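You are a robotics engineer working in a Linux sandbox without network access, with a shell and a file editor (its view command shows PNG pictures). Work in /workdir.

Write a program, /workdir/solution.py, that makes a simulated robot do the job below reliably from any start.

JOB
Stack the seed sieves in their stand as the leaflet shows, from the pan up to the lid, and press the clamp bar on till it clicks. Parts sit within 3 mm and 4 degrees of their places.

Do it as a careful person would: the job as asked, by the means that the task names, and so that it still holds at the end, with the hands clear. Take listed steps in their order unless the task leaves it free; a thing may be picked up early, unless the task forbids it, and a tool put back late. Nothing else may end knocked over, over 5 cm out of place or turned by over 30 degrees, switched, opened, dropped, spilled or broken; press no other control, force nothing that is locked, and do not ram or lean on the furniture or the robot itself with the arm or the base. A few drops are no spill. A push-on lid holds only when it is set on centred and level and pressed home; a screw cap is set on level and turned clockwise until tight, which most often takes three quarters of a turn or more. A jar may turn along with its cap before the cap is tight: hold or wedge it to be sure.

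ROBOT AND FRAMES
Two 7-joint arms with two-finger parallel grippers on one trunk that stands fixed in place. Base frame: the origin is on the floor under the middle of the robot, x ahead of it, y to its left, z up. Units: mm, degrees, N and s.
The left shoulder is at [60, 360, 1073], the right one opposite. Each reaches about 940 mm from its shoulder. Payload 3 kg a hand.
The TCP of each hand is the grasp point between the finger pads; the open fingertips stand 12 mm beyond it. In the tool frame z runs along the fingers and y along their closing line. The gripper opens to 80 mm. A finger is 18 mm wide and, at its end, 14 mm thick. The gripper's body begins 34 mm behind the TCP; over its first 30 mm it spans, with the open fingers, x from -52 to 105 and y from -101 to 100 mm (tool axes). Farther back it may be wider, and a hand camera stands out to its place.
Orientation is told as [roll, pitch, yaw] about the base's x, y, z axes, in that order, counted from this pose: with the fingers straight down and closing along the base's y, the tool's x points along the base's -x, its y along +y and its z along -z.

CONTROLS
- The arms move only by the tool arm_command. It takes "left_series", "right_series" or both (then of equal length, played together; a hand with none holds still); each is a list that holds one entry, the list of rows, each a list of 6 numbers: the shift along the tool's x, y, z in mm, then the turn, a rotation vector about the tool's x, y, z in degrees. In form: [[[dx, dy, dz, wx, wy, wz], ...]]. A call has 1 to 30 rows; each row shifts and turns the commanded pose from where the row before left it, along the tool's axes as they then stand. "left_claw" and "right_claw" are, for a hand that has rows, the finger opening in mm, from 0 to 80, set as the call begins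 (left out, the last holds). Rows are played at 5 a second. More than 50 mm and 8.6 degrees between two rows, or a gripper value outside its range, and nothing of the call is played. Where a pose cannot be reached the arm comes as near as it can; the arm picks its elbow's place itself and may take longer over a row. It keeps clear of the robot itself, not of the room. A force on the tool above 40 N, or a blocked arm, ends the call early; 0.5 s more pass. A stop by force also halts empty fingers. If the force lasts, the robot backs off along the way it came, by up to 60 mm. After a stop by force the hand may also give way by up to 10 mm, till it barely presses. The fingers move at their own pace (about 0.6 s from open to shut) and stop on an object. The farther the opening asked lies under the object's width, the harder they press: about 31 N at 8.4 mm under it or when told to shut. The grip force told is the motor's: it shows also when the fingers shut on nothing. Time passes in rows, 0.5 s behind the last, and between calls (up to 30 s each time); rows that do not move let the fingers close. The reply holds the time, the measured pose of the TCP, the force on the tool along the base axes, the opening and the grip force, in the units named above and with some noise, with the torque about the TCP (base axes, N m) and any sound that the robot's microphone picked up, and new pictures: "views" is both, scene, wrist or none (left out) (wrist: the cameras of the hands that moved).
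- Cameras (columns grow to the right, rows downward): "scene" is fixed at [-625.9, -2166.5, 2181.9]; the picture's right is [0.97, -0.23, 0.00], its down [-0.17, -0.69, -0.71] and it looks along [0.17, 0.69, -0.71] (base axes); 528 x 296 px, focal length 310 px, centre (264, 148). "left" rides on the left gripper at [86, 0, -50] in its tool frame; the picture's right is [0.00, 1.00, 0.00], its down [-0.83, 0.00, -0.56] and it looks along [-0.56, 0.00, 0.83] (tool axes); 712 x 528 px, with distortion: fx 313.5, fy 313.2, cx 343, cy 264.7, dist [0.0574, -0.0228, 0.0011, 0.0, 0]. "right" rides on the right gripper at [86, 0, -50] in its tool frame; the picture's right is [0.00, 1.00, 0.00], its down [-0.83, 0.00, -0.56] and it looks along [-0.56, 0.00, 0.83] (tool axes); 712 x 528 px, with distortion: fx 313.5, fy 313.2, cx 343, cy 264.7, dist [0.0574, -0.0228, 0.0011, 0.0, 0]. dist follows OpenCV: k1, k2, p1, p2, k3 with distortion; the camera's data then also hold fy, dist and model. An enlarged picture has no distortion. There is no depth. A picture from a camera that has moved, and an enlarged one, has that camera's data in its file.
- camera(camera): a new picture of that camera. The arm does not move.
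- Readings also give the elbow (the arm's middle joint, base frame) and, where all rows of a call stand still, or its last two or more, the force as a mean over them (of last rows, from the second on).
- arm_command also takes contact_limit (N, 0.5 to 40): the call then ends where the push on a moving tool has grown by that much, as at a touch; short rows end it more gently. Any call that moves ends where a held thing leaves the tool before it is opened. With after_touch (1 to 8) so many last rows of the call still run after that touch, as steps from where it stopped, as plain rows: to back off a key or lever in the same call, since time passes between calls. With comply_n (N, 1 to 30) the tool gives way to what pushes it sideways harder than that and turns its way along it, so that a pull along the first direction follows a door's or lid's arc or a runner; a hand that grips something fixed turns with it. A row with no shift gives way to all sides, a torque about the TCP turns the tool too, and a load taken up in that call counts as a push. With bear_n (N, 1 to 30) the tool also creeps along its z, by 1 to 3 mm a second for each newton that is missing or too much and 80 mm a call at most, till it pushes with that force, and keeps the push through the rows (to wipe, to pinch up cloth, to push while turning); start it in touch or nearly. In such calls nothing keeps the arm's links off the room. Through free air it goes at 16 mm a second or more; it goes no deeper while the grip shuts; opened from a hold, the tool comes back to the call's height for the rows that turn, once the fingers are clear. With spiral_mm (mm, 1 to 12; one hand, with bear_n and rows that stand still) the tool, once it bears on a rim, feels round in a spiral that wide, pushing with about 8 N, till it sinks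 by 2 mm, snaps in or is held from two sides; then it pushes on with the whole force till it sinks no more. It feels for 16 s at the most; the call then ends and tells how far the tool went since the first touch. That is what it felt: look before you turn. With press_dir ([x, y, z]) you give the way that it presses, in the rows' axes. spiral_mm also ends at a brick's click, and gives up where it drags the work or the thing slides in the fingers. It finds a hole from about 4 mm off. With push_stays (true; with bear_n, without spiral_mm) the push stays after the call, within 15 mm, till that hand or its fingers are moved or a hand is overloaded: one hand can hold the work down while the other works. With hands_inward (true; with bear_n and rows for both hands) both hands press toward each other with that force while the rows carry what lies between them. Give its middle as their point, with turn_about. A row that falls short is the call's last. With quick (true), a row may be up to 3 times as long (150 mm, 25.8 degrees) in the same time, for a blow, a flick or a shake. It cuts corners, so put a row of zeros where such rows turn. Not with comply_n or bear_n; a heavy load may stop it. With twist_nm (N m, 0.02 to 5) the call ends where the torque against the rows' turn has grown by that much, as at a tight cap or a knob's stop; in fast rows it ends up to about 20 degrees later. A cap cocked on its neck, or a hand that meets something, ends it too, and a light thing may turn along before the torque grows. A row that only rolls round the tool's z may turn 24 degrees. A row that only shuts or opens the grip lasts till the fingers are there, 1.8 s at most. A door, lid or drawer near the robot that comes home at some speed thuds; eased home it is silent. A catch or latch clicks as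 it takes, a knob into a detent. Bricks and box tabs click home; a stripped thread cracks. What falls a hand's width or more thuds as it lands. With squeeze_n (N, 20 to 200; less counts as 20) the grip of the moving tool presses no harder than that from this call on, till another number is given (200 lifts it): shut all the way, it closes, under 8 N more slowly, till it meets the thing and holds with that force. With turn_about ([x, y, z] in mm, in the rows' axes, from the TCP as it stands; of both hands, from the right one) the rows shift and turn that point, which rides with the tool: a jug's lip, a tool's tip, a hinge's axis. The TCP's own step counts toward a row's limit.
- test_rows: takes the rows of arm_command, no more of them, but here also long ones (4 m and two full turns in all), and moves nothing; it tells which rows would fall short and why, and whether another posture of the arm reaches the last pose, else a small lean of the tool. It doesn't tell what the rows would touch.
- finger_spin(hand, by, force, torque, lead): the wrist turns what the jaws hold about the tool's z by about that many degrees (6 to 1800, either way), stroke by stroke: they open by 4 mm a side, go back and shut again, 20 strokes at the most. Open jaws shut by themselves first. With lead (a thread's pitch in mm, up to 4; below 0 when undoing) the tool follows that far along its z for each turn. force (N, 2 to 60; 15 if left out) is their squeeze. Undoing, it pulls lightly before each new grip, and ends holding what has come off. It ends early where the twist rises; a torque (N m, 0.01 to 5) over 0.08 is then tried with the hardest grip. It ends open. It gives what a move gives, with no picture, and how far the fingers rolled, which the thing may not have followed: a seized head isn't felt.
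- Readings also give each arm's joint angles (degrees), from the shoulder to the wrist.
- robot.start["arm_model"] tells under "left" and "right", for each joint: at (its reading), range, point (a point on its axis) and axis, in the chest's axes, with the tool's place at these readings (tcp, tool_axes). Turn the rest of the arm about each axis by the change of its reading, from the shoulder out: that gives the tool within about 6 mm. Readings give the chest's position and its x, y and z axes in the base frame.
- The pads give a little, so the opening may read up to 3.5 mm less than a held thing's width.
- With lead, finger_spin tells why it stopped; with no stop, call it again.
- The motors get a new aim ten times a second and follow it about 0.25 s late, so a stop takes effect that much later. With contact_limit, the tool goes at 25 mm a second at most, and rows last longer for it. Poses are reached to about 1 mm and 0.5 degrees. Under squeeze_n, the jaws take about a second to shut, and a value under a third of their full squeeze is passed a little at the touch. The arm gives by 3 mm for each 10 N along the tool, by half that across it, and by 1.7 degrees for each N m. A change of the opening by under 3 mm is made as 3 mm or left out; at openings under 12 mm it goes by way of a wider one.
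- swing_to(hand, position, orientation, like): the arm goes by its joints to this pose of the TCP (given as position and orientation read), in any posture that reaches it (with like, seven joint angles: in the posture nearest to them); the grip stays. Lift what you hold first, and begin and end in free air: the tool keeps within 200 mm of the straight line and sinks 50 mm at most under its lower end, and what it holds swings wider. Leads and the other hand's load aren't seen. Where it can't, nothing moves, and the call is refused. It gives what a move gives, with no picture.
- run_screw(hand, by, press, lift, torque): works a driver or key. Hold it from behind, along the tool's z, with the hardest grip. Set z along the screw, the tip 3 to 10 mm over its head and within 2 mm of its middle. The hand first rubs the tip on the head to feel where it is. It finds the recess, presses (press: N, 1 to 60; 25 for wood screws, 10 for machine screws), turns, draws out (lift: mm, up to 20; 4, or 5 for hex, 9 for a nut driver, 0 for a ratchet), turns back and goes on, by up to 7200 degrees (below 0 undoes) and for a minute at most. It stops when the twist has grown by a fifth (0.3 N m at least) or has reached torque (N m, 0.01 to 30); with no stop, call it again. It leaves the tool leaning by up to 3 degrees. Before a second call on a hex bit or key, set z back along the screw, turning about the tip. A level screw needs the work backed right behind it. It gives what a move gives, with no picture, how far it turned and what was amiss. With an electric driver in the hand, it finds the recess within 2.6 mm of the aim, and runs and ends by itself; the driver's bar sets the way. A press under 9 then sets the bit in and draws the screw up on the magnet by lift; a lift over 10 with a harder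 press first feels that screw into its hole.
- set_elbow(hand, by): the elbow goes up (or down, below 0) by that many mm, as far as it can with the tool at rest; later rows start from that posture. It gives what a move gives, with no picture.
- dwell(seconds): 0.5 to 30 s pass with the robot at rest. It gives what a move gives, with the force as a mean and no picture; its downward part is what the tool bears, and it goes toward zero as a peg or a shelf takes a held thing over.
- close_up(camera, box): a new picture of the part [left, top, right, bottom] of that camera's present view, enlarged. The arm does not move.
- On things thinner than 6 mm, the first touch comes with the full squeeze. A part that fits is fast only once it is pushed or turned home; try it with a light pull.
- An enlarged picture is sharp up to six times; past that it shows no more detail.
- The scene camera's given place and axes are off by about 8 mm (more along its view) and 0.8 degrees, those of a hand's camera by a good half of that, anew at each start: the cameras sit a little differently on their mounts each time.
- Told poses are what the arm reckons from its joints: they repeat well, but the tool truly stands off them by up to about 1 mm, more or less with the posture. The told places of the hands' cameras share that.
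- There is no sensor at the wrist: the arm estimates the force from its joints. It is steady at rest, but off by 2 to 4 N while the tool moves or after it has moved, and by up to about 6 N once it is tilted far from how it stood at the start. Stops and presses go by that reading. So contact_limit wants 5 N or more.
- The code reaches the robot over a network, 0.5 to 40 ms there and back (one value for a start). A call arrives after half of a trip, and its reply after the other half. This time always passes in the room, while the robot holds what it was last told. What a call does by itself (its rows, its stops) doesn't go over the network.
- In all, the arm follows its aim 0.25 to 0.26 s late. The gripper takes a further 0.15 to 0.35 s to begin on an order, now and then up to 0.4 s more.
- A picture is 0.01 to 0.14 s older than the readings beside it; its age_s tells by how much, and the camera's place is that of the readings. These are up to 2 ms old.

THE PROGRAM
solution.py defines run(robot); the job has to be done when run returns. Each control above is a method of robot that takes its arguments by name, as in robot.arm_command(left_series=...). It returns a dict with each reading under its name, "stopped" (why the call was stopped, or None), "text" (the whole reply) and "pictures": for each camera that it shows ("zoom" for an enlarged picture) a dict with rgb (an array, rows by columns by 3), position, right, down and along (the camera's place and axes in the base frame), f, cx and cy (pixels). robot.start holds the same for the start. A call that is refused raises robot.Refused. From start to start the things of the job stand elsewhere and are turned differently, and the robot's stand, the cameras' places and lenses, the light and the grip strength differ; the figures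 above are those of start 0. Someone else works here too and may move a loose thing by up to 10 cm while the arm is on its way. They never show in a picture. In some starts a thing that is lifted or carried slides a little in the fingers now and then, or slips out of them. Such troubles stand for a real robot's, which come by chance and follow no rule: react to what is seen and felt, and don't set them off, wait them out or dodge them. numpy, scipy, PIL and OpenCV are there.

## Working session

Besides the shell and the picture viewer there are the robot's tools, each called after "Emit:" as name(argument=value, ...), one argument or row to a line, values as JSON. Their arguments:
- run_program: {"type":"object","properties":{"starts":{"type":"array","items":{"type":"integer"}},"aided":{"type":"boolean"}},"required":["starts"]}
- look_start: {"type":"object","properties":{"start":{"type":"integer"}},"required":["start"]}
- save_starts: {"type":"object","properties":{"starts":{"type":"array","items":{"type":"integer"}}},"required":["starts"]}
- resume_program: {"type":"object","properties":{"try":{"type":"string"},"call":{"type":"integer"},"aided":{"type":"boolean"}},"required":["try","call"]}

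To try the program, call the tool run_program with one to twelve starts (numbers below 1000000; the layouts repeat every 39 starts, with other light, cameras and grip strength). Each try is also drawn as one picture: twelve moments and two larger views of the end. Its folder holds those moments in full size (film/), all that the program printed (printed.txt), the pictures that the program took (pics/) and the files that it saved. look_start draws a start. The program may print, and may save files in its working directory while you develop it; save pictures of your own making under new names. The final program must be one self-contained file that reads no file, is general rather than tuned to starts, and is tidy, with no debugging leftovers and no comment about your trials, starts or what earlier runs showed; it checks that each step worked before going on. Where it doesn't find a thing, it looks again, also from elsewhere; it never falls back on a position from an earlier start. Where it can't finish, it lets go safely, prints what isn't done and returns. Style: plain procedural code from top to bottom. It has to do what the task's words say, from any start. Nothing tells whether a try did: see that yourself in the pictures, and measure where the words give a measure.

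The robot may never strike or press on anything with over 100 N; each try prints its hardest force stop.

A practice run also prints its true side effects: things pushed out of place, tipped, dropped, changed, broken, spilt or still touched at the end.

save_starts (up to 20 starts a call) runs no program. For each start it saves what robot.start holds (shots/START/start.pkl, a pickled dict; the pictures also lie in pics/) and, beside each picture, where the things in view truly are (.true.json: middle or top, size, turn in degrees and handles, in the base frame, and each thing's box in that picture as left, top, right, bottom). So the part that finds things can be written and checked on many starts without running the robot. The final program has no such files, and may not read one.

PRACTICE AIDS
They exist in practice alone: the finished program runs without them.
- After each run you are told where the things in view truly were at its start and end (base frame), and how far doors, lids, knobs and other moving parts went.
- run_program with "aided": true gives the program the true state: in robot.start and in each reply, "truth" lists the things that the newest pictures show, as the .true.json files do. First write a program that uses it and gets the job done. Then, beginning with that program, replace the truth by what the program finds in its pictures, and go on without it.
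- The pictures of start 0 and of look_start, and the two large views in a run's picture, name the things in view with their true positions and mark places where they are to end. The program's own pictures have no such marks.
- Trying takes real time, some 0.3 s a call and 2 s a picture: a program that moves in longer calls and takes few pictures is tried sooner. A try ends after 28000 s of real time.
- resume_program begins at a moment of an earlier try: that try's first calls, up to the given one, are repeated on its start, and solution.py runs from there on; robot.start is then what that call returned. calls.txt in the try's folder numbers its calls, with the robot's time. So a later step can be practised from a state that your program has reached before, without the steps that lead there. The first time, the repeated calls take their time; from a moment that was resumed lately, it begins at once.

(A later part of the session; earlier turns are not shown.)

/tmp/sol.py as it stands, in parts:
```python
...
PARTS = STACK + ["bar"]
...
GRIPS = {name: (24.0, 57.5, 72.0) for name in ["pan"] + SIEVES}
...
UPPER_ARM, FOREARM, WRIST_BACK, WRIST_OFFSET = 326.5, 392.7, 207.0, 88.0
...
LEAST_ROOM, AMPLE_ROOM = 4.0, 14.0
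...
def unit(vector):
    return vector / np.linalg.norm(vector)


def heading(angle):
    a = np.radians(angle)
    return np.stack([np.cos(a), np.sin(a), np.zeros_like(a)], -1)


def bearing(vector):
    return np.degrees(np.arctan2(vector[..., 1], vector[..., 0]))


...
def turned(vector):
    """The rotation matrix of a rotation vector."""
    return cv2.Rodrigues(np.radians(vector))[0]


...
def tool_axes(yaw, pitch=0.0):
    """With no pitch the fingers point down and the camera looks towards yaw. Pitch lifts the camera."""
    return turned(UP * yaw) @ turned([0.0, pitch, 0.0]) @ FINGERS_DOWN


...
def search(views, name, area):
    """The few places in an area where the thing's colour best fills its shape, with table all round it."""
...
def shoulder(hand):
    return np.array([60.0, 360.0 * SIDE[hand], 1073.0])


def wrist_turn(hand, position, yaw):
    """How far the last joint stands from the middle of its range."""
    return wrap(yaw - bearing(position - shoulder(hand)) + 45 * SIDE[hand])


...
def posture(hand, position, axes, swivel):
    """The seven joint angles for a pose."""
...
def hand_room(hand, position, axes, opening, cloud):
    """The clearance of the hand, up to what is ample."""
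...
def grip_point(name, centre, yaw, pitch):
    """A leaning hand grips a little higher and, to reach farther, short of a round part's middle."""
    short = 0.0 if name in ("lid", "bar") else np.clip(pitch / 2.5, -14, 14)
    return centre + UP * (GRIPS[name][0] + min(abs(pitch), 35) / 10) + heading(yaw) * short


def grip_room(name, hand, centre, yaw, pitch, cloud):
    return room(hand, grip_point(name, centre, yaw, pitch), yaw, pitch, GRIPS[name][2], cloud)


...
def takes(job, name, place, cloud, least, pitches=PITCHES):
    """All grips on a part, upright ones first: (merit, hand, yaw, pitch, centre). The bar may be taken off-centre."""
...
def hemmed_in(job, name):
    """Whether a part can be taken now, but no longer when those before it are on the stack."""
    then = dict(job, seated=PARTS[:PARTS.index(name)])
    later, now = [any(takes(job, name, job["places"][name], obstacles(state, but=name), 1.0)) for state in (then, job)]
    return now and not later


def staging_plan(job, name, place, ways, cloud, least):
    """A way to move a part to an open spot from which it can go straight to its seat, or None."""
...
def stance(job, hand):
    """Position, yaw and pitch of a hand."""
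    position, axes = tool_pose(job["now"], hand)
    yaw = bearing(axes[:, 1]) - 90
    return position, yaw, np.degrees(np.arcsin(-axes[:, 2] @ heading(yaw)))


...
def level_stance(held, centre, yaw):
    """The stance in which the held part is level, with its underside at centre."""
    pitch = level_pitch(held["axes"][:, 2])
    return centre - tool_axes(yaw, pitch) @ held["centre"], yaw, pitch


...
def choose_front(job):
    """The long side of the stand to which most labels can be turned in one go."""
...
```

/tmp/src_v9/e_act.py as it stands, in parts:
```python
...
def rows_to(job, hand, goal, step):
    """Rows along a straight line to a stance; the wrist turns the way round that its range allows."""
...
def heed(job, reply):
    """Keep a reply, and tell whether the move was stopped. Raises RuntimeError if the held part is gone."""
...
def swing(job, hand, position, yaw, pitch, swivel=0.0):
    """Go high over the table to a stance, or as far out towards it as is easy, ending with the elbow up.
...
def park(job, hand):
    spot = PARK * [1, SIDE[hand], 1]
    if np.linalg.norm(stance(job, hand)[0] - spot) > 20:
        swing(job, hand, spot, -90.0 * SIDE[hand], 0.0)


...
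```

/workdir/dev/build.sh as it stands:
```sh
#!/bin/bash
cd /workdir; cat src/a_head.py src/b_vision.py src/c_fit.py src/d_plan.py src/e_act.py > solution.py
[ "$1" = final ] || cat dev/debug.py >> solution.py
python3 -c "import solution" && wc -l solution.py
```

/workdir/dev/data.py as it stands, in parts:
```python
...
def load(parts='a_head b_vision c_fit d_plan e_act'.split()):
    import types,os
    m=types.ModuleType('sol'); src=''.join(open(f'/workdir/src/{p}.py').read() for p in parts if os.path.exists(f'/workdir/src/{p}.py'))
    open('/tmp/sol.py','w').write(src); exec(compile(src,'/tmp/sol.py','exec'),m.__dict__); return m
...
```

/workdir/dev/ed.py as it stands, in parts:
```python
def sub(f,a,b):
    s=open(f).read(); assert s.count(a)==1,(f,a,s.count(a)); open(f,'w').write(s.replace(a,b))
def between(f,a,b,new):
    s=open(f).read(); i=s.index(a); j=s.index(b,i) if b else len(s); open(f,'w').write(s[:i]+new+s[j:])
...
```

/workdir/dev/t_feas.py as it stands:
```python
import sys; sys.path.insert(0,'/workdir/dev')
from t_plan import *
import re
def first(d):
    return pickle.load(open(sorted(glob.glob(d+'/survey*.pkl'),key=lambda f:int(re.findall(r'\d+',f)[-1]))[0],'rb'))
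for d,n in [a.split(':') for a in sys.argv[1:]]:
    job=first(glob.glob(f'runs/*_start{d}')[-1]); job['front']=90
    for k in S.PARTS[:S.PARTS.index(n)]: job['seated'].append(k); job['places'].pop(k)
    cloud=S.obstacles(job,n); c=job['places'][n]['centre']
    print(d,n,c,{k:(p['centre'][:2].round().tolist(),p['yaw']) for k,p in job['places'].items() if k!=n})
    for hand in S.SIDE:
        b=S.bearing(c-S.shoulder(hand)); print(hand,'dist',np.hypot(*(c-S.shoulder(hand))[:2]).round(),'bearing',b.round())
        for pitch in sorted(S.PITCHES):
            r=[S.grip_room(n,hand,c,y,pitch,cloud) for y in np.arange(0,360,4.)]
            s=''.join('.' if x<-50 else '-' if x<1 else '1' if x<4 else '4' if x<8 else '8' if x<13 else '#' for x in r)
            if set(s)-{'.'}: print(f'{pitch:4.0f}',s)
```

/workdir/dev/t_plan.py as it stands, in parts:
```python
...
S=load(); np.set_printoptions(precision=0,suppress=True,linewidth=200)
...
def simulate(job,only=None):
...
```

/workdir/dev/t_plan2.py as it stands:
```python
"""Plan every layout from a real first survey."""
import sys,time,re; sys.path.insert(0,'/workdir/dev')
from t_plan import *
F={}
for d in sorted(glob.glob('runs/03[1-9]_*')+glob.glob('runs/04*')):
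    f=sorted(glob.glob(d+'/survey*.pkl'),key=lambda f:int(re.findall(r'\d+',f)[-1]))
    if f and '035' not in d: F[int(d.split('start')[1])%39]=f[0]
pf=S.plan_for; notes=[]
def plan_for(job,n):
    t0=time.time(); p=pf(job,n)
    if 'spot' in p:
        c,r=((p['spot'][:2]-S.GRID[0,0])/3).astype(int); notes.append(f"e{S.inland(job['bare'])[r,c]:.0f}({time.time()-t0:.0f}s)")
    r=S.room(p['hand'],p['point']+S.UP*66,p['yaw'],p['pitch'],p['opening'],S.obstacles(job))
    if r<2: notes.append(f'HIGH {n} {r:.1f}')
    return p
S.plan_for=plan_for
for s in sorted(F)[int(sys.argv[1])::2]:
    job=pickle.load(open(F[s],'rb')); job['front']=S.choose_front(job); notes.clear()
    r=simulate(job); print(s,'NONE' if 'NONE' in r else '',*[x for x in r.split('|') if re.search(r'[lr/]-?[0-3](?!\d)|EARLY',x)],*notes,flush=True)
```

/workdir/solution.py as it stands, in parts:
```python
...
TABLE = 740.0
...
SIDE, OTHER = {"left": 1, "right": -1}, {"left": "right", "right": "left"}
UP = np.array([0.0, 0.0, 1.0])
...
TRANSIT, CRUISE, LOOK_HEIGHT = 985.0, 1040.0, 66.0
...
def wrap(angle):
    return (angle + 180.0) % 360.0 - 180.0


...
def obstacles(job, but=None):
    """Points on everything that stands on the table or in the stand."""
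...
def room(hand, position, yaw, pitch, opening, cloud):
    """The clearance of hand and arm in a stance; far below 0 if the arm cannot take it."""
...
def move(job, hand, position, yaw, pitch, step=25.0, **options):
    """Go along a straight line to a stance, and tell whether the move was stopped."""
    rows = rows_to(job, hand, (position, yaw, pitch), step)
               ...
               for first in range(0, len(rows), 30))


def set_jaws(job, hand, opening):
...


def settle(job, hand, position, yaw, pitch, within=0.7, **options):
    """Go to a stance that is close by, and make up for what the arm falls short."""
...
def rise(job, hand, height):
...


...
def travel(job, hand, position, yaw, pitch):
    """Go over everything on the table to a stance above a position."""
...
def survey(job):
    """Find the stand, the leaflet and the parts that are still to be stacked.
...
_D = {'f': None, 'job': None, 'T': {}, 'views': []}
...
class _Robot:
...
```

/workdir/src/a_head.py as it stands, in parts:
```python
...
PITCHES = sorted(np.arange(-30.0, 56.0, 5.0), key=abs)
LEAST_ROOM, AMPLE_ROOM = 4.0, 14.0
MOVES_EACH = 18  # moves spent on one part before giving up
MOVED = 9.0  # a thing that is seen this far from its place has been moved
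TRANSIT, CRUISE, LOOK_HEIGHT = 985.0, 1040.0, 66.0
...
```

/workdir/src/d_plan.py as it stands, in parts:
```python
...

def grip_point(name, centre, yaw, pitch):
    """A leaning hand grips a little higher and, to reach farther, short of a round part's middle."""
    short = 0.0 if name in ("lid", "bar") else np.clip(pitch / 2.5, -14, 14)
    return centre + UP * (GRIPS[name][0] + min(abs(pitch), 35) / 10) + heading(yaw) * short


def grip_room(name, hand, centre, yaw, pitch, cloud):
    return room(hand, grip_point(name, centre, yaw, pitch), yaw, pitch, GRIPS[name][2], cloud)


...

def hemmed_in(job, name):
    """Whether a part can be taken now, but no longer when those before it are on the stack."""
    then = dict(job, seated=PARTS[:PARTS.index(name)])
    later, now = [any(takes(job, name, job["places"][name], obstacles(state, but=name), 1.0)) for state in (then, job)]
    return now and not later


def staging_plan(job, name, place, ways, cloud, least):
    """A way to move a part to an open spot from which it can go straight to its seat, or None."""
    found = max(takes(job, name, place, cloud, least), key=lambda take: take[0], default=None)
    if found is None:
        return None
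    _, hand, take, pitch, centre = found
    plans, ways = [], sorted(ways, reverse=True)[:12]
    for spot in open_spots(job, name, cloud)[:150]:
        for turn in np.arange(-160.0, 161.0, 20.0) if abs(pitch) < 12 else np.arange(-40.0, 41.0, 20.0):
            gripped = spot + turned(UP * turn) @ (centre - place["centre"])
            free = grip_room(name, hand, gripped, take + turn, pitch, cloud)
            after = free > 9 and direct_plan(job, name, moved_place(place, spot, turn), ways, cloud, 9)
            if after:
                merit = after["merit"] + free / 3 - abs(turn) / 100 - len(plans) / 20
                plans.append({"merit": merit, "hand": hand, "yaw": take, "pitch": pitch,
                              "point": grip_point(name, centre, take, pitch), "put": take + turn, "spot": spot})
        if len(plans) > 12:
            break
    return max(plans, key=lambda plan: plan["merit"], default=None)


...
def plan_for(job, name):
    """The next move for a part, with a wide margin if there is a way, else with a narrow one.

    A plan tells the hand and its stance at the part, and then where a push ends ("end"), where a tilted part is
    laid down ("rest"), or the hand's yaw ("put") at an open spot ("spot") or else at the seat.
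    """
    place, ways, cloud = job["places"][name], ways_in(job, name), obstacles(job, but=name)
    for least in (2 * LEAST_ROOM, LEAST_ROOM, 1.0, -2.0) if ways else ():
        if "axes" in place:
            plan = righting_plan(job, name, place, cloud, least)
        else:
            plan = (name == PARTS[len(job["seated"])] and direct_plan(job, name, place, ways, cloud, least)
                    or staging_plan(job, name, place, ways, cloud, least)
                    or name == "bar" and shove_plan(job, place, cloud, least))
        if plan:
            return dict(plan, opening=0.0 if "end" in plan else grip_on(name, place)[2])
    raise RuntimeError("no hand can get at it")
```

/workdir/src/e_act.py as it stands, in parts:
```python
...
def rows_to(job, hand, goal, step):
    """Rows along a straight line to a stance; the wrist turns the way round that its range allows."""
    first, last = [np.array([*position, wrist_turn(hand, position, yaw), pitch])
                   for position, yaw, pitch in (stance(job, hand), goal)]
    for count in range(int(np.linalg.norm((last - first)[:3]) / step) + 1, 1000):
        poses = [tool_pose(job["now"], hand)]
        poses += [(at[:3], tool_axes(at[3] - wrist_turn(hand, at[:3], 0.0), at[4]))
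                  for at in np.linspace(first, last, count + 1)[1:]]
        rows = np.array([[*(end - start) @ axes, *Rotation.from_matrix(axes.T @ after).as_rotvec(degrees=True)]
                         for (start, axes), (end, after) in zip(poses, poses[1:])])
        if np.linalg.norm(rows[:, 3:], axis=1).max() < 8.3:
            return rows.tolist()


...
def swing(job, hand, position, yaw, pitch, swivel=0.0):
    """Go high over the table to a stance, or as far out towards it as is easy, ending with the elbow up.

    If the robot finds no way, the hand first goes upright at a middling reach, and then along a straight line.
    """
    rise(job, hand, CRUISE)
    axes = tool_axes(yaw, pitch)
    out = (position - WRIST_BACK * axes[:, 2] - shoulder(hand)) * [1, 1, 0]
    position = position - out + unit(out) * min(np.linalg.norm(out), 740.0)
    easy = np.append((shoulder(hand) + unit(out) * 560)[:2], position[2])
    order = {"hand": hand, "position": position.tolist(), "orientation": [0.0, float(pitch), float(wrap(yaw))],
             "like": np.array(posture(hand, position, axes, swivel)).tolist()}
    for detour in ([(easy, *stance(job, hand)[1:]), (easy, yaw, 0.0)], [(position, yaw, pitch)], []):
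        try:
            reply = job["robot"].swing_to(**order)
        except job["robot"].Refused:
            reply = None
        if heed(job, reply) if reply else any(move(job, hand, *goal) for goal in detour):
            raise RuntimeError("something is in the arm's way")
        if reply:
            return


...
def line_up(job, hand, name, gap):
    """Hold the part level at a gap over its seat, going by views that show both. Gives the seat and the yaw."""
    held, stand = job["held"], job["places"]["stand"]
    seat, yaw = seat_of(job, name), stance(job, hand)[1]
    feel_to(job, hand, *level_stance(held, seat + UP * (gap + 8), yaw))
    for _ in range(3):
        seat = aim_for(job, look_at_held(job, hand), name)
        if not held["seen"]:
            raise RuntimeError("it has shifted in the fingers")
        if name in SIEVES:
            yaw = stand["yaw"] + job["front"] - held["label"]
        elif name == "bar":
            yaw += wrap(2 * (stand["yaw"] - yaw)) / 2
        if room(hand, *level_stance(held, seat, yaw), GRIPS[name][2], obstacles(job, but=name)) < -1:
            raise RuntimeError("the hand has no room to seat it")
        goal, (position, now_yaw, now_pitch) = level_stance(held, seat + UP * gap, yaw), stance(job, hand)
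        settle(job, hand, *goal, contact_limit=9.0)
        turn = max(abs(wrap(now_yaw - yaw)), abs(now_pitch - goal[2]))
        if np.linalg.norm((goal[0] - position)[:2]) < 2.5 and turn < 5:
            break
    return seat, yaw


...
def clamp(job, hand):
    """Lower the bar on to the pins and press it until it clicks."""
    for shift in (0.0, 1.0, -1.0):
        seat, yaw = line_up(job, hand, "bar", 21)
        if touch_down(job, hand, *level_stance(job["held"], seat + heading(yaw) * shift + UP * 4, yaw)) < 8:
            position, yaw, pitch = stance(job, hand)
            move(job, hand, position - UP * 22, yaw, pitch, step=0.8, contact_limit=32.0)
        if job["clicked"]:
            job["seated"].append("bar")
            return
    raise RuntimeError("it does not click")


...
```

```bash
cd /workdir; python3 - <<'E'
import glob,re,collections
G=collections.Counter(); Sl=collections.Counter()
for d in sorted(glob.glob('runs/02[3-9]_*')+glob.glob('runs/03[1-479]_*')):
    try: L=open(d+'/log.txt').read().split('\n')
    except OSError: continue
    plan=None; key=None
    for i,l in enumerate(L):
        if ' PLAN ' in l: plan=l
        if 'claw=0.00' in l and plan and 'put=' in plan:
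            n=plan.split()[2]; p=abs(float(re.search(r'pitch=([-\d.]+)',plan)[1]))
            key=(n if n in('lid','bar') else 'sieve', 'lean' if p>=15 else 'up'); G[key]+=1
        if '!! next_move it slipped' in l: Sl[key]+=1
for k in sorted(G): print(k,G[k],Sl[k])
E
```

```text
('bar', 'lean') 11 0
('bar', 'up') 134 4
('lid', 'lean') 11 3
('lid', 'up') 100 4
('sieve', 'lean') 70 2
('sieve', 'up') 637 21
```

```bash
cd /workdir; cat > dev/exp_lid.py <<'E'

def _exp(robot):
    job = {"robot": robot, "now": robot.start, "hand": "left", "held": None, "seated": [], "front": 90., "clicked": False, "moves": [],
           "places": {}, "surveyed": False, "mounts": {hand: np.zeros(6) for hand in SIDE}, "sights": []}
    for hand in SIDE: rise(job, hand, CRUISE + 60)
    survey(job); hand, name = 'right', 'lid'
    for pitch in (0., 15., 25., 35., -25.):
        c = np.append(_D['T'][name]['centre'][:2], TABLE)
        yaw = max(np.arange(0., 360., 10.), key=lambda y: min(10, room(hand, c + UP * 24, y, pitch, 45., obstacles(job, name))) - abs(wrap(y - (140 if pitch >= 0 else 0))) / 100)
        travel(job, hand, c, yaw, pitch); set_jaws(job, hand, 30.); move(job, hand, c + UP * 34, yaw, pitch); settle(job, hand, c + UP * 30, yaw, pitch)
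        f0 = job['now'][hand + '_ft_force'][2]; o = []
        for z in np.arange(27., 16., -1.):
            move(job, hand, c + UP * z, yaw, pitch, step=5.); r = robot.dwell(seconds=0.5)
            o.append((z, round(r[hand + '_position'][2] - TABLE, 1), round(r[hand + '_ft_force'][2] - f0, 1)))
            if o[-1][2] > 8: break
        print(pitch, yaw, *[f'{a:.0f}:{b}/{c}' for a, b, c in o])
def run(robot):
    _D['f'] = open('log.txt', 'w'); _exp(_Robot(robot))
E
dev/build.sh; cat dev/exp_lid.py >> solution.py
```

```text
1471 solution.py
```

Emit:
run_program(
  starts=[0],
  aided=true,
)

```text
start 0: the program ran to its end; ended at 154 s after 111 calls; force stops 0; side effects: sv lid is still touched; picture: runs/043_start0/film.png
truly, at the start (base frame, mm): sieve stand middle [797.0, -87.0, 832.0], turned -12.0 degrees; seed pan middle [725.0, -237.0, 753.0], turned -8.0 degrees; blue sieve middle [614.0, 112.0, 753.0], turned -47.0 degrees; green sieve middle [727.0, 34.0, 753.0], turned -103.0 degrees; yellow sieve middle [642.0, 202.0, 753.0], turned -9.0 degrees; orange sieve middle [633.0, 7.0, 753.0], turned 81.0 degrees; red sieve middle [630.0, -142.0, 753.0], turned 138.0 degrees; sieve lid middle [678.0, -348.0, 753.0], turned 83.0 degrees; clamp bar middle [844.0, -258.0, 746.0], turned 99.0 degrees
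truly, at the end (base frame, mm): sieve stand middle [797.0, -87.0, 832.0], turned -12.0 degrees; seed pan middle [725.0, -237.0, 753.0], turned -8.0 degrees; blue sieve middle [614.0, 112.0, 753.0], turned -47.0 degrees; green sieve middle [727.0, 34.0, 753.0], turned -103.0 degrees; yellow sieve middle [642.0, 202.0, 753.0], turned -9.0 degrees; orange sieve middle [633.0, 7.0, 753.0], turned 81.0 degrees; red sieve middle [630.0, -142.0, 753.0], turned 138.0 degrees; sieve lid middle [677.0, -348.0, 753.0], turned 84.0 degrees; clamp bar middle [844.0, -258.0, 746.0], turned 99.0 degrees
0.0 140.0 27:27.6/-1.3 26:25.9/0.0 25:24.7/-0.2 24:24.4/-1.3 23:22.8/-1.3 22:22.2/-0.8 21:22.2/1.6 20:21.9/7.6 19:21.9/10.7
15.0 140.0 27:27.5/-0.2 26:25.5/-0.3 25:25.6/0.5 24:23.9/4.0 23:24.0/3.9 22:23.9/6.6 21:23.9/11.7
25.0 140.0 27:26.9/1.7 26:25.9/1.3 25:25.0/1.5 24:24.6/3.7 23:24.7/5.8 22:24.6/11.9
35.0 140.0 27:26.7/0.7 26:26.7/0.9 25:24.9/2.8 24:25.0/2.9 23:24.9/6.7 22:24.8/14.2
-25.0 0.0 27:26.8/1.1 26:25.5/1.4 25:25.6/1.1 24:24.7/2.9 23:24.6/7.6 22:24.5/12.0
```

```bash
cd /workdir; cat dev/ed.py; PYTHONPATH=dev python3 - <<'E'
from ed import *
sub(D,'''    """A leaning hand grips a little higher and, to reach farther, short of a round part's middle."""
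    short = 0.0 if name in ("lid", "bar") else np.clip(pitch / 2.5, -14, 14)
    return centre + UP * (GRIPS[name][0] + min(abs(pitch), 35) / 10) + heading(yaw) * short
''','''    """A leaning hand grips the lid and the bar a little higher, and the rest short of the middle to reach farther."""
    lift = min(abs(pitch), 35) * {"lid": 0.03, "bar": 0.1}.get(name, 0.0)
    short = 0.0 if name in ("lid", "bar") else np.clip(pitch / 2.5, -15, 15)
    return centre + UP * (GRIPS[name][0] + lift) + heading(yaw) * short
''')
sub(D,'''    """A way to move a part to an open spot from which it can go straight to its seat, or None."""
    found''','''    """A way to move a part to an open spot from which it can go straight to its seat, or None.

    A leaning hand turns only a little on the way, and its last joint must not have to go the long way round.
    """
    def last_joint(position, yaw):
        return posture(hand, np.append(position[:2], CRUISE), tool_axes(yaw, pitch), 0.0)[6]

    found''')
sub(D,'''    plans, ways = [], sorted(ways, reverse=True)[:12]
''','''    plans, ways, leaning = [], sorted(ways, reverse=True)[:12], abs(pitch) > 12
''')
sub(D,'''        for turn in np.arange(-160.0, 161.0, 20.0) if abs(pitch) < 12 else np.arange(-40.0, 41.0, 20.0):
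            gripped = spot + turned(UP * turn) @ (centre - place["centre"])
''','''        for turn in np.arange(-40.0, 41.0, 20.0) if leaning else np.arange(-160.0, 161.0, 20.0):
            gripped = spot + turned(UP * turn) @ (centre - place["centre"])
            if leaning and abs(last_joint(gripped, take + turn) - last_joint(centre, take)) > 90:
                continue
''')
sub(E,'''                   for position, yaw, pitch in (stance(job, hand), goal)]
''','''                   for position, yaw, pitch in (stance(job, hand), goal)]
    joint = SIDE[hand] * (job["now"][hand + "_joint angles"][6] + 45)
    first[3] = joint + wrap(first[3] - joint)
    if abs(wrap(last[3] - first[3])) < 45:
        last[3] = first[3] + wrap(last[3] - first[3])
''')
sub(E,'''    easy = np.append((shoulder(hand) + unit(out) * 560)[:2], position[2])
''','''    near, across = [np.append((shoulder(hand) + unit((at - shoulder(hand)) * [1, 1, 0]) * 560)[:2], position[2])
                    for at in (stance(job, hand)[0], position)]
    relaxed = -wrist_turn(hand, near, 0.0)
''')
sub(E,'''    for detour in ([(easy, *stance(job, hand)[1:]), (easy, yaw, 0.0)], [(position, yaw, pitch)], []):''',
'''    for detour in ([(near, relaxed, 0.0), (across, relaxed + bearing(across - near), 0.0)], [(position, yaw, pitch)], []):''')
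sub(E,'''        if room(hand, *level_stance(held, seat, yaw), GRIPS[name][2], obstacles(job, but=name)) < -1:
''','''        position, _, pitch = level_stance(held, seat, yaw)
        if hand_room(hand, position, tool_axes(yaw, pitch), GRIPS[name][2], obstacles(job, but=name)) < -1:
''')
sub(E,'for shift in (0.0, 1.0, -1.0):','for shift in (0.0, 1.0, -1.0, 2.0, -2.0):')
E
```

```text
def sub(f,a,b):
    s=open(f).read(); assert s.count(a)==1,(f,a,s.count(a)); open(f,'w').write(s.replace(a,b))
def between(f,a,b,new):
    s=open(f).read(); i=s.index(a); j=s.index(b,i) if b else len(s); open(f,'w').write(s[:i]+new+s[j:])
A,B,C,D,E=['/workdir/src/'+x+'.py' for x in 'a_head b_vision c_fit d_plan e_act'.split()]
```

```bash
cd /workdir; PYTHONPATH=dev python3 - <<'E'
from ed import *
between(E,'def swing(','def park(','''def swing(job, hand, position, yaw, pitch, swivel=0.0):
    """Go high over the table to a stance, or as far out towards it as is easy, ending with the elbow up.

    If the robot finds no way, it tries from an easy stance, and then goes along a straight line.
    """
    rise(job, hand, CRUISE)
    axes = tool_axes(yaw, pitch)
    out = (position - WRIST_BACK * axes[:, 2] - shoulder(hand)) * [1, 1, 0]
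    position = position - out + unit(out) * min(np.linalg.norm(out), 740.0)
    order = {"hand": hand, "position": position.tolist(), "orientation": [0.0, float(pitch), float(wrap(yaw))],
             "like": np.array(posture(hand, position, axes, swivel)).tolist()}
    easy = shoulder(hand) + 560 * heading(bearing(stance(job, hand)[0] - shoulder(hand)))
    for detour in ((easy, -wrist_turn(hand, easy, 0.0), 0.0), (position, yaw, pitch), None):
        try:
            reply = job["robot"].swing_to(**order)
        except job["robot"].Refused:
            reply = None
        if heed(job, reply) if reply else detour and move(job, hand, *detour):
            raise RuntimeError("something is in the arm's way")
        if reply:
            return


''')
between(E,'def rows_to(','    for count in range','''def rows_to(job, hand, goal, step):
    """Rows along a straight line to a stance; the wrist turns the way round that its range allows."""
    first, last = [np.array([*position, wrist_turn(hand, position, yaw), pitch])
                   for position, yaw, pitch in (stance(job, hand), goal)]
    joint = SIDE[hand] * (job["now"][hand + "_joint angles"][6] + 45)
    first[3] = joint + wrap(first[3] - joint)
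    if abs(wrap(last[3] - first[3])) < 45:
        last[3] = first[3] + wrap(last[3] - first[3])
''')
E
grep -n "def line_up" -A26 src/e_act.py; dev/build.sh; (timeout 560 python3 dev/t_plan2.py 0 > /tmp/p0.txt 2>&1 &) ; timeout 560 python3 dev/t_plan2.py 1 > /tmp/p1.txt 2>&1; sleep 5; cat /tmp/p0.txt /tmp/p1.txt | sed 's/HIGH [a-z]* -1[0-9][0-9]\.[0-9]//g' | sort -n
```

```text
374:def line_up(job, hand, name, gap):
375-    """Hold the part level at a gap over its seat, going by views that show both. Gives the seat and the yaw."""
376-    held, stand = job["held"], job["places"]["stand"]
377-    seat, yaw = seat_of(job, name), stance(job, hand)[1]
378-    feel_to(job, hand, *level_stance(held, seat + UP * (gap + 8), yaw))
379-    for _ in range(3):
380-        seat = aim_for(job, look_at_held(job, hand), name)
381-        if not held["seen"]:
382-            raise RuntimeError("it has shifted in the fingers")
383-        if name in SIEVES:
384-            yaw = stand["yaw"] + job["front"] - held["label"]
385-        elif name == "bar":
386-            yaw += wrap(2 * (stand["yaw"] - yaw)) / 2
387-        position, _, pitch = level_stance(held, seat, yaw)
388-        if hand_room(hand, position, tool_axes(yaw, pitch), GRIPS[name][2], obstacles(job, but=name)) < -1:
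389-            raise RuntimeError("the hand has no room to seat it")
390-        goal, (position, now_yaw, now_pitch) = level_stance(held, seat + UP * gap, yaw), stance(job, hand)
391-        settle(job, hand, *goal, contact_limit=9.0)
392-        turn = max(abs(wrap(now_yaw - yaw)), abs(now_pitch - goal[2]))
393-        if np.linalg.norm((goal[0] - position)[:2]) < 2.5 and turn < 5:
394-            break
395-    return seat, yaw
396-
397-
398-def nest(job, hand, name):
399-    """Lower the held part into the one below; if it will not go in, that one is to be looked at again."""
400-    for shift in (0.0, 2.0, -2.0):
1485 solution.py
0  e132(10s)
1  e165(5s) e309(4s)
2  e105(4s)
3  e159(4s) e189(1s)
4  e78(4s) e78(4s)
5  e168(4s) e192(4s) e222(1s)
6  e309(3s) e288(4s)
7  e189(4s)
8  e111(4s) e111(4s)
9  e108(3s) e108(1s)
10  e249(4s)  e249(4s)
11  bar shove(l2 p0 y-90 to16 d10) shove(l4 p0 y-85 to16 d10) shove(l6 p0 y150 to106 d10) shove(r8 p0 y-80 to16 d10) r4p10o60 r14/14 e201(3s) e336(4s) e291(25s)
12  e168(4s) e168(5s)
13   e258(4s) e141(4s)
14  e312(4s) e282(4s)
15 
16  e81(5s) e159(4s) e159(4s)
17  e108(5s) e129(4s)
18  e69(5s) e309(5s)
19  e81(4s) e81(1s)
20  e321(3s) e321(5s)
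21  e342(3s) e78(4s) e342(1s)
22  e309(4s) e129(5s)
23  e108(4s) 
24  e189(4s) e189(3s) e279(2s)
25  e196(4s) e189(3s) e196(0s)
26  e309(4s)
27  e258(3s)
28  e69(4s) e249(4s)
29  e159(4s)
30  e138(4s) e108(4s) e108(4s)
31  e282(5s) e282(4s)
32  e141(6s) e312(4s)
33  e171(3s)
34  yel r1p50o15 r14/9 e150(12s)
35  e162(3s)
36  e74(5s)
37   e168(5s)
38 NONE e69(8s) e69(7s)
```

```bash
cd /workdir; cat > dev/t_one.py <<'E'
import sys,re; sys.path.insert(0,'/workdir/dev')
from t_plan import *
for s in sys.argv[1:]:
  for d in sorted(glob.glob('runs/03[1-9]_*')+glob.glob('runs/04*')+glob.glob('runs/05*')):
    f=sorted(glob.glob(d+'/survey*.pkl'),key=lambda f:int(re.findall(r'\d+',f)[-1]))
    if f and '035' not in d and int(d.split('start')[1])%39==int(s):
        job=pickle.load(open(f[0],'rb')); job['front']=S.choose_front(job); print(d[5:],simulate(job),flush=True)
E
python3 dev/t_feas.py 350:orange 350:lid; python3 dev/t_one.py 38
```

```text
350 orange [871. -31. 740.] {'leaflet': ([1059.0, -27.0], np.float64(94.5)), 'red': ([588.0, -77.0], None), 'lid': ([895.0, -233.0], None), 'bar': ([762.0, -311.0], np.float64(123.15813784998477)), 'stand': ([749.0, -90.0], np.float64(79.95690970471648))}
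left dist 900.0 bearing -26.0
right dist 875.0 bearing 22.0
  25 ...................................................-......................................
350 lid [ 895. -233.  740.] {'leaflet': ([1059.0, -27.0], np.float64(94.5)), 'bar': ([762.0, -311.0], np.float64(123.15813784998477)), 'stand': ([749.0, -90.0], np.float64(79.95690970471648))}
left dist 1024.0 bearing -35.0
right dist 845.0 bearing 9.0
 -30 ---------48###84...............................................................-------1441
 -25 ---------188884.................................................................----------
 -20 ---------144.......................................................................-------
 -15 -----.....................................................................................
  15 .............................................-----........................................
  20 ......................................-------------.......................................
  25 ...................................---------------........................................
  30 ..................................-------1441-----........484.............................
  35 .................................-----148#####81-......448#884............................
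  40 .................................---------4##4--##....88#####8............................
  45 .................................----------8######..-########84...........................
  50 ................................-----------4#####4.-8########84...........................
  55 ................................--------------888.-888888888884...........................
034_start311 pan r14/10|blu r14/9|gre r14/9|yel l14 r14/9|ora NONE|red r14/9|lid r14p35 r14/7|bar r14/14
037_start12011 pan r14/10|blu r14/9|gre r14/9|yel l14 r14/9|ora NONE|red r14/9|lid r14p35 r14/7|bar r14/14
037_start3002 pan r14/10|blu r14/9|gre r14/9|yel l14 r14/9|ora NONE|red r14/9|lid r14p35 r14/7|bar r14/14
037_start6005 pan r14/10|blu r14/9|gre r14/9|yel l14 r14/9|ora NONE|red r14/9|lid r14p35 r14/7|bar r14/14
037_start9008 pan r14/10|blu r14/9|gre r14/9|yel l14 r14/9|ora NONE|red r14/9|lid r14p35 r14/7|bar r14/14
038_start350 pan r14/10|blu r14/9|gre r14/9|yel l14 r14/9|ora NONE|red r14/9|lid r14p35 r14/7|bar r14/14
```

```bash
cd /workdir; PYTHONPATH=dev python3 - <<'E'
from ed import *
between(D,'def grip_point(','def grip_room(','''def grip_point(name, centre, yaw, pitch):
    """A leaning hand grips as high as its pads still hold and, to reach farther, short of a sieve's middle."""
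    lift = np.interp(abs(pitch), (0, 30, 50), {"lid": (0, 1, 1), "bar": (0, 3, 3)}.get(name, (0, 3, 0)))
    short = 0.0 if name in ("lid", "bar") else np.clip(pitch / 2.5, -15, 15)
    return centre + UP * (GRIPS[name][0] + lift) + heading(yaw) * short


''')
sub(E,'''        position, _, pitch = level_stance(held, seat, yaw)
        if hand_room(hand, position, tool_axes(yaw, pitch), GRIPS[name][2], obstacles(job, but=name)) < -1:
            raise RuntimeError("the hand has no room to seat it")
        goal, (position, now_yaw, now_pitch) = level_stance(held, seat + UP * gap, yaw), stance(job, hand)
        settle(job, hand, *goal, contact_limit=9.0)
        turn = max(abs(wrap(now_yaw - yaw)), abs(now_pitch - goal[2]))
        if np.linalg.norm((goal[0] - position)[:2]) < 2.5 and turn < 5:
            break
''','''        (goal, _, pitch), (position, now_yaw, now_pitch) = level_stance(held, seat, yaw), stance(job, hand)
        if hand_room(hand, goal, tool_axes(yaw, pitch), GRIPS[name][2], obstacles(job, but=name)) < -1:
            raise RuntimeError("the hand has no room to seat it")
        settle(job, hand, goal + UP * gap, yaw, pitch, contact_limit=9.0)
        if np.linalg.norm((goal - position)[:2]) < 2.5 and max(abs(wrap(now_yaw - yaw)), abs(now_pitch - pitch)) < 5:
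            break
''')
E
(timeout 570 python3 dev/t_one.py 38 21 13 > /tmp/p0.txt 2>&1 &) ; timeout 570 python3 dev/t_one.py 10 34 11 > /tmp/p1.txt 2>&1; sleep 20; cat /tmp/p0.txt /tmp/p1.txt
```

```text
Still running in the background as job /tmp/bash_jobs.1000/084431aab29b (pid 14574).
```

```bash
sleep 15; cat /tmp/p0.txt /tmp/p1.txt
```

```text
034_start311 EARLY ora r2p-30|pan r14/10|blu r9/9|gre r14/9|yel l14 r14/9|ora r14/9|red r14/9|lid r14p35 r14/7|bar r14/14
037_start12011 EARLY ora r2p-30|pan r14/10|blu r9/9|gre r14/9|yel l14 r14/9|ora r14/9|red r14/9|lid r14p35 r14/7|bar r14/14
037_start3002 EARLY ora r2p-25|pan r14/10|blu r10/8|gre r14/9|yel l14 r14/9|ora r14/9|red r14/9|lid r14p35 r14/7|bar r14/14
037_start6005 EARLY ora r2p-25|pan r14/10|blu r14/9|gre r14/9|yel l14 r14/9|ora r14/9|red r14/9|lid r14p35 r14/7|bar r14/14
037_start9008 EARLY ora r2p-30|pan r14/10|blu r10/9|gre r14/9|yel l14 r14/9|ora r14/9|red r14/9|lid r14p35 r14/7|bar r14/14
038_start350 EARLY ora r2p-25|pan r14/10|blu r14/9|gre r14/9|yel l14 r14/9|ora r14/9|red r14/9|lid r14p35 r14/7|bar r14/14
032_start294 pan r14/10|blu r14/9|gre r14/9|yel l14p5 l14/9|ora l14/9|red r14p50 l11/9|lid l14/7|bar l14o40 l10/14
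039_start411 pan r14/10|blu r14/9|gre r14/9|yel l13p5 r14/9|ora r14/9|red r13p35 r14/9|lid r14/7|bar r14o40 l10/14
032_start286 pan r14/10|blu l14p5 r14/9|gre r14/9|yel r14/9|ora r14/9|red r14p35 r14/9|lid r14/7|bar r14/14
031_start283 pan r14/10|blu r14p30 r14/9|gre r14/9|yel r14/9|ora l10p35 l14/9|red l10/9|lid l14/7|bar l14/14
039_start400 pan r14/10|blu r14p30 r14/9|gre r14/9|yel r14/9|ora l11p35 l14/9|red l10/9|lid l14/7|bar l14/14
033_start307 pan r14/10|blu r11/9|gre r14/9|yel NONE|ora r14/9|red r9/9|lid r14/7|bar shove(l14 p0 y-0 to10 d10) shove(l14 p0 y-0 to10 d10) shove(l14 p0 y135 to10 d10) shove(l14 p0 y135 to10 d10) shove(l14 p0 y150 to100 d10) l14/14
039_start424 pan r14/10|blu r11/9|gre r14/9|yel r1p50o15 r14/9|ora r14/9|red r12/9|lid r14/7|bar shove(l14 p0 y0 to11 d10) shove(l14 p0 y0 to11 d10) shove(l14 p0 y135 to11 d10) shove(l14 p0 y135 to11 d10) shove(l14 p0 y150 to101 d10) l14/14
031_start284 pan r14/10|blu r14p5 r14/9|gre r14/9|yel r14p30 r14/9|ora r14/9|red r14/9|lid r14/7|bar shove(r-100 p0 y75 to15 d50) shove(l9 p0 y150 to105 d10) shove(r9 p12 y160 to105 d10) shove(l5 p24 y-80 to15 d10) shove(r14 p12 y105 to-165 d10) shove(l5 p24 y-80 to15 d10)
```

```bash
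cd /workdir; sed -i 's/np.clip(pitch \/ 2.5, -15, 15)/np.clip(pitch \/ 2.5, -17, 17)/' src/d_plan.py; cat > /tmp/f.py <<'E'
import sys,re; sys.path.insert(0,'/workdir/dev')
from t_plan import *
def first(d):
    return pickle.load(open(sorted(glob.glob(d+'/survey*.pkl'),key=lambda f:int(re.findall(r'\d+',f)[-1]))[0],'rb'))
for d,n,seat in [('033_start307','yellow',3),('039_start424','yellow',3),('039_start424','yellow',0),('038_start350','orange',0)]:
    job=first('runs/'+d)
    for k in S.PARTS[:seat]: job['seated'].append(k); job['places'].pop(k)
    cloud=S.obstacles(job,n); c=job['places'][n]['centre']; print(d,c,job['places']['stand']['centre'])
    for off in ([0,0,0],[2,0,0],[-2,0,0],[0,2,0],[0,-2,0]):
        R=sorted([(round(S.grip_room(n,'right',c+off,y,p,cloud),1),y,p) for y in np.arange(0,360,4.) for p in S.PITCHES],reverse=True)[:6]
        print(off,[tuple(map(float,r)) for r in R])
E
python3 /tmp/f.py
```

```text
033_start307 [899. -62. 740.] [572. -68. 740.]
[0, 0, 0] [(1.9, 232.0, 55.0), (1.0, 232.0, 50.0), (-5.5, 228.0, 50.0), (-6.9, 228.0, 55.0), (-8.1, 204.0, 40.0), (-11.1, 236.0, 55.0)]
[2, 0, 0] [(-2.1, 232.0, 55.0), (-4.5, 232.0, 50.0), (-5.8, 228.0, 50.0), (-8.0, 228.0, 55.0), (-12.2, 204.0, 40.0), (-18.2, 224.0, 55.0)]
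[-2, 0, 0] [(3.5, 232.0, 50.0), (2.8, 232.0, 55.0), (2.0, 232.0, 45.0), (-5.0, 236.0, 55.0), (-5.2, 228.0, 50.0), (-5.8, 228.0, 55.0)]
[0, 2, 0] [(0.4, 232.0, 55.0), (-0.0, 232.0, 50.0), (-6.9, 228.0, 50.0), (-8.9, 228.0, 55.0), (-9.2, 204.0, 40.0), (-12.1, 236.0, 55.0)]
[0, -2, 0] [(3.5, 232.0, 55.0), (2.1, 232.0, 50.0), (-4.2, 228.0, 50.0), (-5.2, 228.0, 55.0), (-7.5, 204.0, 40.0), (-10.0, 236.0, 55.0)]
039_start424 [897. -62. 740.] [572. -69. 740.]
[0, 0, 0] [(4.0, 232.0, 45.0), (2.7, 232.0, 50.0), (1.9, 232.0, 55.0), (-3.1, 236.0, 55.0), (-5.6, 236.0, 50.0), (-5.9, 228.0, 50.0)]
[2, 0, 0] [(2.5, 232.0, 50.0), (1.0, 232.0, 55.0), (-6.2, 228.0, 50.0), (-7.7, 228.0, 55.0), (-8.0, 204.0, 40.0), (-9.1, 236.0, 55.0)]
[-2, 0, 0] [(6.3, 232.0, 45.0), (3.2, 232.0, 50.0), (2.5, 232.0, 55.0), (2.0, 236.0, 55.0), (0.2, 236.0, 50.0), (-1.0, 228.0, 45.0)]
[0, 2, 0] [(1.3, 232.0, 50.0), (0.4, 232.0, 55.0), (-4.3, 236.0, 55.0), (-6.5, 236.0, 50.0), (-7.2, 228.0, 50.0), (-7.9, 228.0, 55.0)]
[0, -2, 0] [(5.2, 232.0, 45.0), (4.0, 232.0, 50.0), (3.4, 232.0, 55.0), (-1.9, 236.0, 55.0), (-4.2, 228.0, 50.0), (-4.6, 236.0, 50.0)]
039_start424 [897. -62. 740.] [572. -69. 740.]
[0, 0, 0] [(4.0, 232.0, 45.0), (2.7, 232.0, 50.0), (1.9, 232.0, 55.0), (-3.1, 236.0, 55.0), (-5.6, 236.0, 50.0), (-5.9, 228.0, 50.0)]
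[2, 0, 0] [(2.5, 232.0, 50.0), (1.0, 232.0, 55.0), (-6.2, 228.0, 50.0), (-7.7, 228.0, 55.0), (-8.0, 204.0, 40.0), (-9.1, 236.0, 55.0)]
[-2, 0, 0] [(6.3, 232.0, 45.0), (3.2, 232.0, 50.0), (2.5, 232.0, 55.0), (2.0, 236.0, 55.0), (0.2, 236.0, 50.0), (-1.0, 228.0, 45.0)]
[0, 2, 0] [(1.3, 232.0, 50.0), (0.4, 232.0, 55.0), (-4.3, 236.0, 55.0), (-6.5, 236.0, 50.0), (-7.2, 228.0, 50.0), (-7.9, 228.0, 55.0)]
[0, -2, 0] [(5.2, 232.0, 45.0), (4.0, 232.0, 50.0), (3.4, 232.0, 55.0), (-1.9, 236.0, 55.0), (-4.2, 228.0, 50.0), (-4.6, 236.0, 50.0)]
038_start350 [871. -31. 740.] [749. -90. 740.]
[0, 0, 0] [(2.1, 32.0, -30.0), (2.0, 32.0, -25.0), (1.3, 28.0, -30.0), (-0.0, 36.0, -30.0), (-1.8, 28.0, -25.0), (-4.2, 36.0, -25.0)]
[2, 0, 0] [(1.3, 32.0, -30.0), (1.2, 28.0, -30.0), (-0.5, 36.0, -30.0), (-0.9, 28.0, -25.0), (-2.5, 32.0, -25.0), (-2.9, 24.0, -30.0)]
[-2, 0, 0] [(2.9, 32.0, -30.0), (2.5, 32.0, -25.0), (1.5, 28.0, -30.0), (0.3, 36.0, -25.0), (-0.2, 36.0, -30.0), (-2.1, 28.0, -25.0)]
[0, 2, 0] [(1.9, 32.0, -25.0), (1.6, 36.0, -30.0), (1.5, 32.0, -30.0), (-0.3, 28.0, -30.0), (-3.2, 28.0, -25.0), (-3.5, 40.0, -30.0)]
[0, -2, 0] [(2.6, 32.0, -30.0), (1.7, 32.0, -25.0), (1.7, 28.0, -30.0), (-0.2, 28.0, -25.0), (-1.7, 36.0, -30.0), (-2.3, 24.0, -30.0)]
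```

```bash
cd /workdir; PYTHONPATH=dev python3 - <<'E'
from ed import *
between(D,'def hemmed_in(','def staging_plan(','''def hemmed_in(job, name):
    """Whether a part can be taken now, but no longer when those before it are on the stack."""
    def at_hand(seated, least):
        return any(takes(job, name, job["places"][name], obstacles(dict(job, seated=seated), but=name), least))

    return any(not at_hand(PARTS[:PARTS.index(name)], least) and at_hand(job["seated"], least) for least in MARGINS[2:])


''')
sub(D,'for least in (2 * LEAST_ROOM, LEAST_ROOM, 1.0, -2.0) if ways else ():','for least in MARGINS if ways else ():')
sub(A,'''LEAST_ROOM, AMPLE_ROOM = 4.0, 14.0
''','''LEAST_ROOM, AMPLE_ROOM = 4.0, 14.0
MARGINS = (8.0, 4.0, 1.0, -1.5, -4.0)  # clearances tried in turn; the robot's shape is reckoned a little too large
''')
E
dev/build.sh; awk 'length>120' src/*.py; (timeout 500 python3 dev/t_plan2.py 0 > /tmp/p0.txt 2>&1 &) ; timeout 500 python3 dev/t_plan2.py 1 > /tmp/p1.txt 2>&1; sleep 15; cat /tmp/p0.txt /tmp/p1.txt | sed 's/HIGH [a-z]* -1[0-9][0-9]\.[0-9]//g; s/ e[0-9]*([0-9]s)//g' | sort -n | tr '\n' ';'
```

```text
1485 solution.py
0  e132(10s);1 ;2 ;3 ;4 ;5 ;6 ;7 ;8 ;9 ;10 ;11  bar shove(l2 p0 y-90 to16 d10) shove(l4 p0 y-85 to16 d10) shove(l6 p0 y150 to106 d10) shove(r8 p0 y-80 to16 d10) r4p10o60 r14/14 e291(26s);12 ;13  ;14 ;15 ;16 ;17 ;18 ;19 ;20 ;21 ;22 ;23  ;24 ;25 ;26 ;27 ;28 ;29 ;30 ;32 ;34 ;36 ;38  EARLY ora r2p-25 e69(13s);
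```

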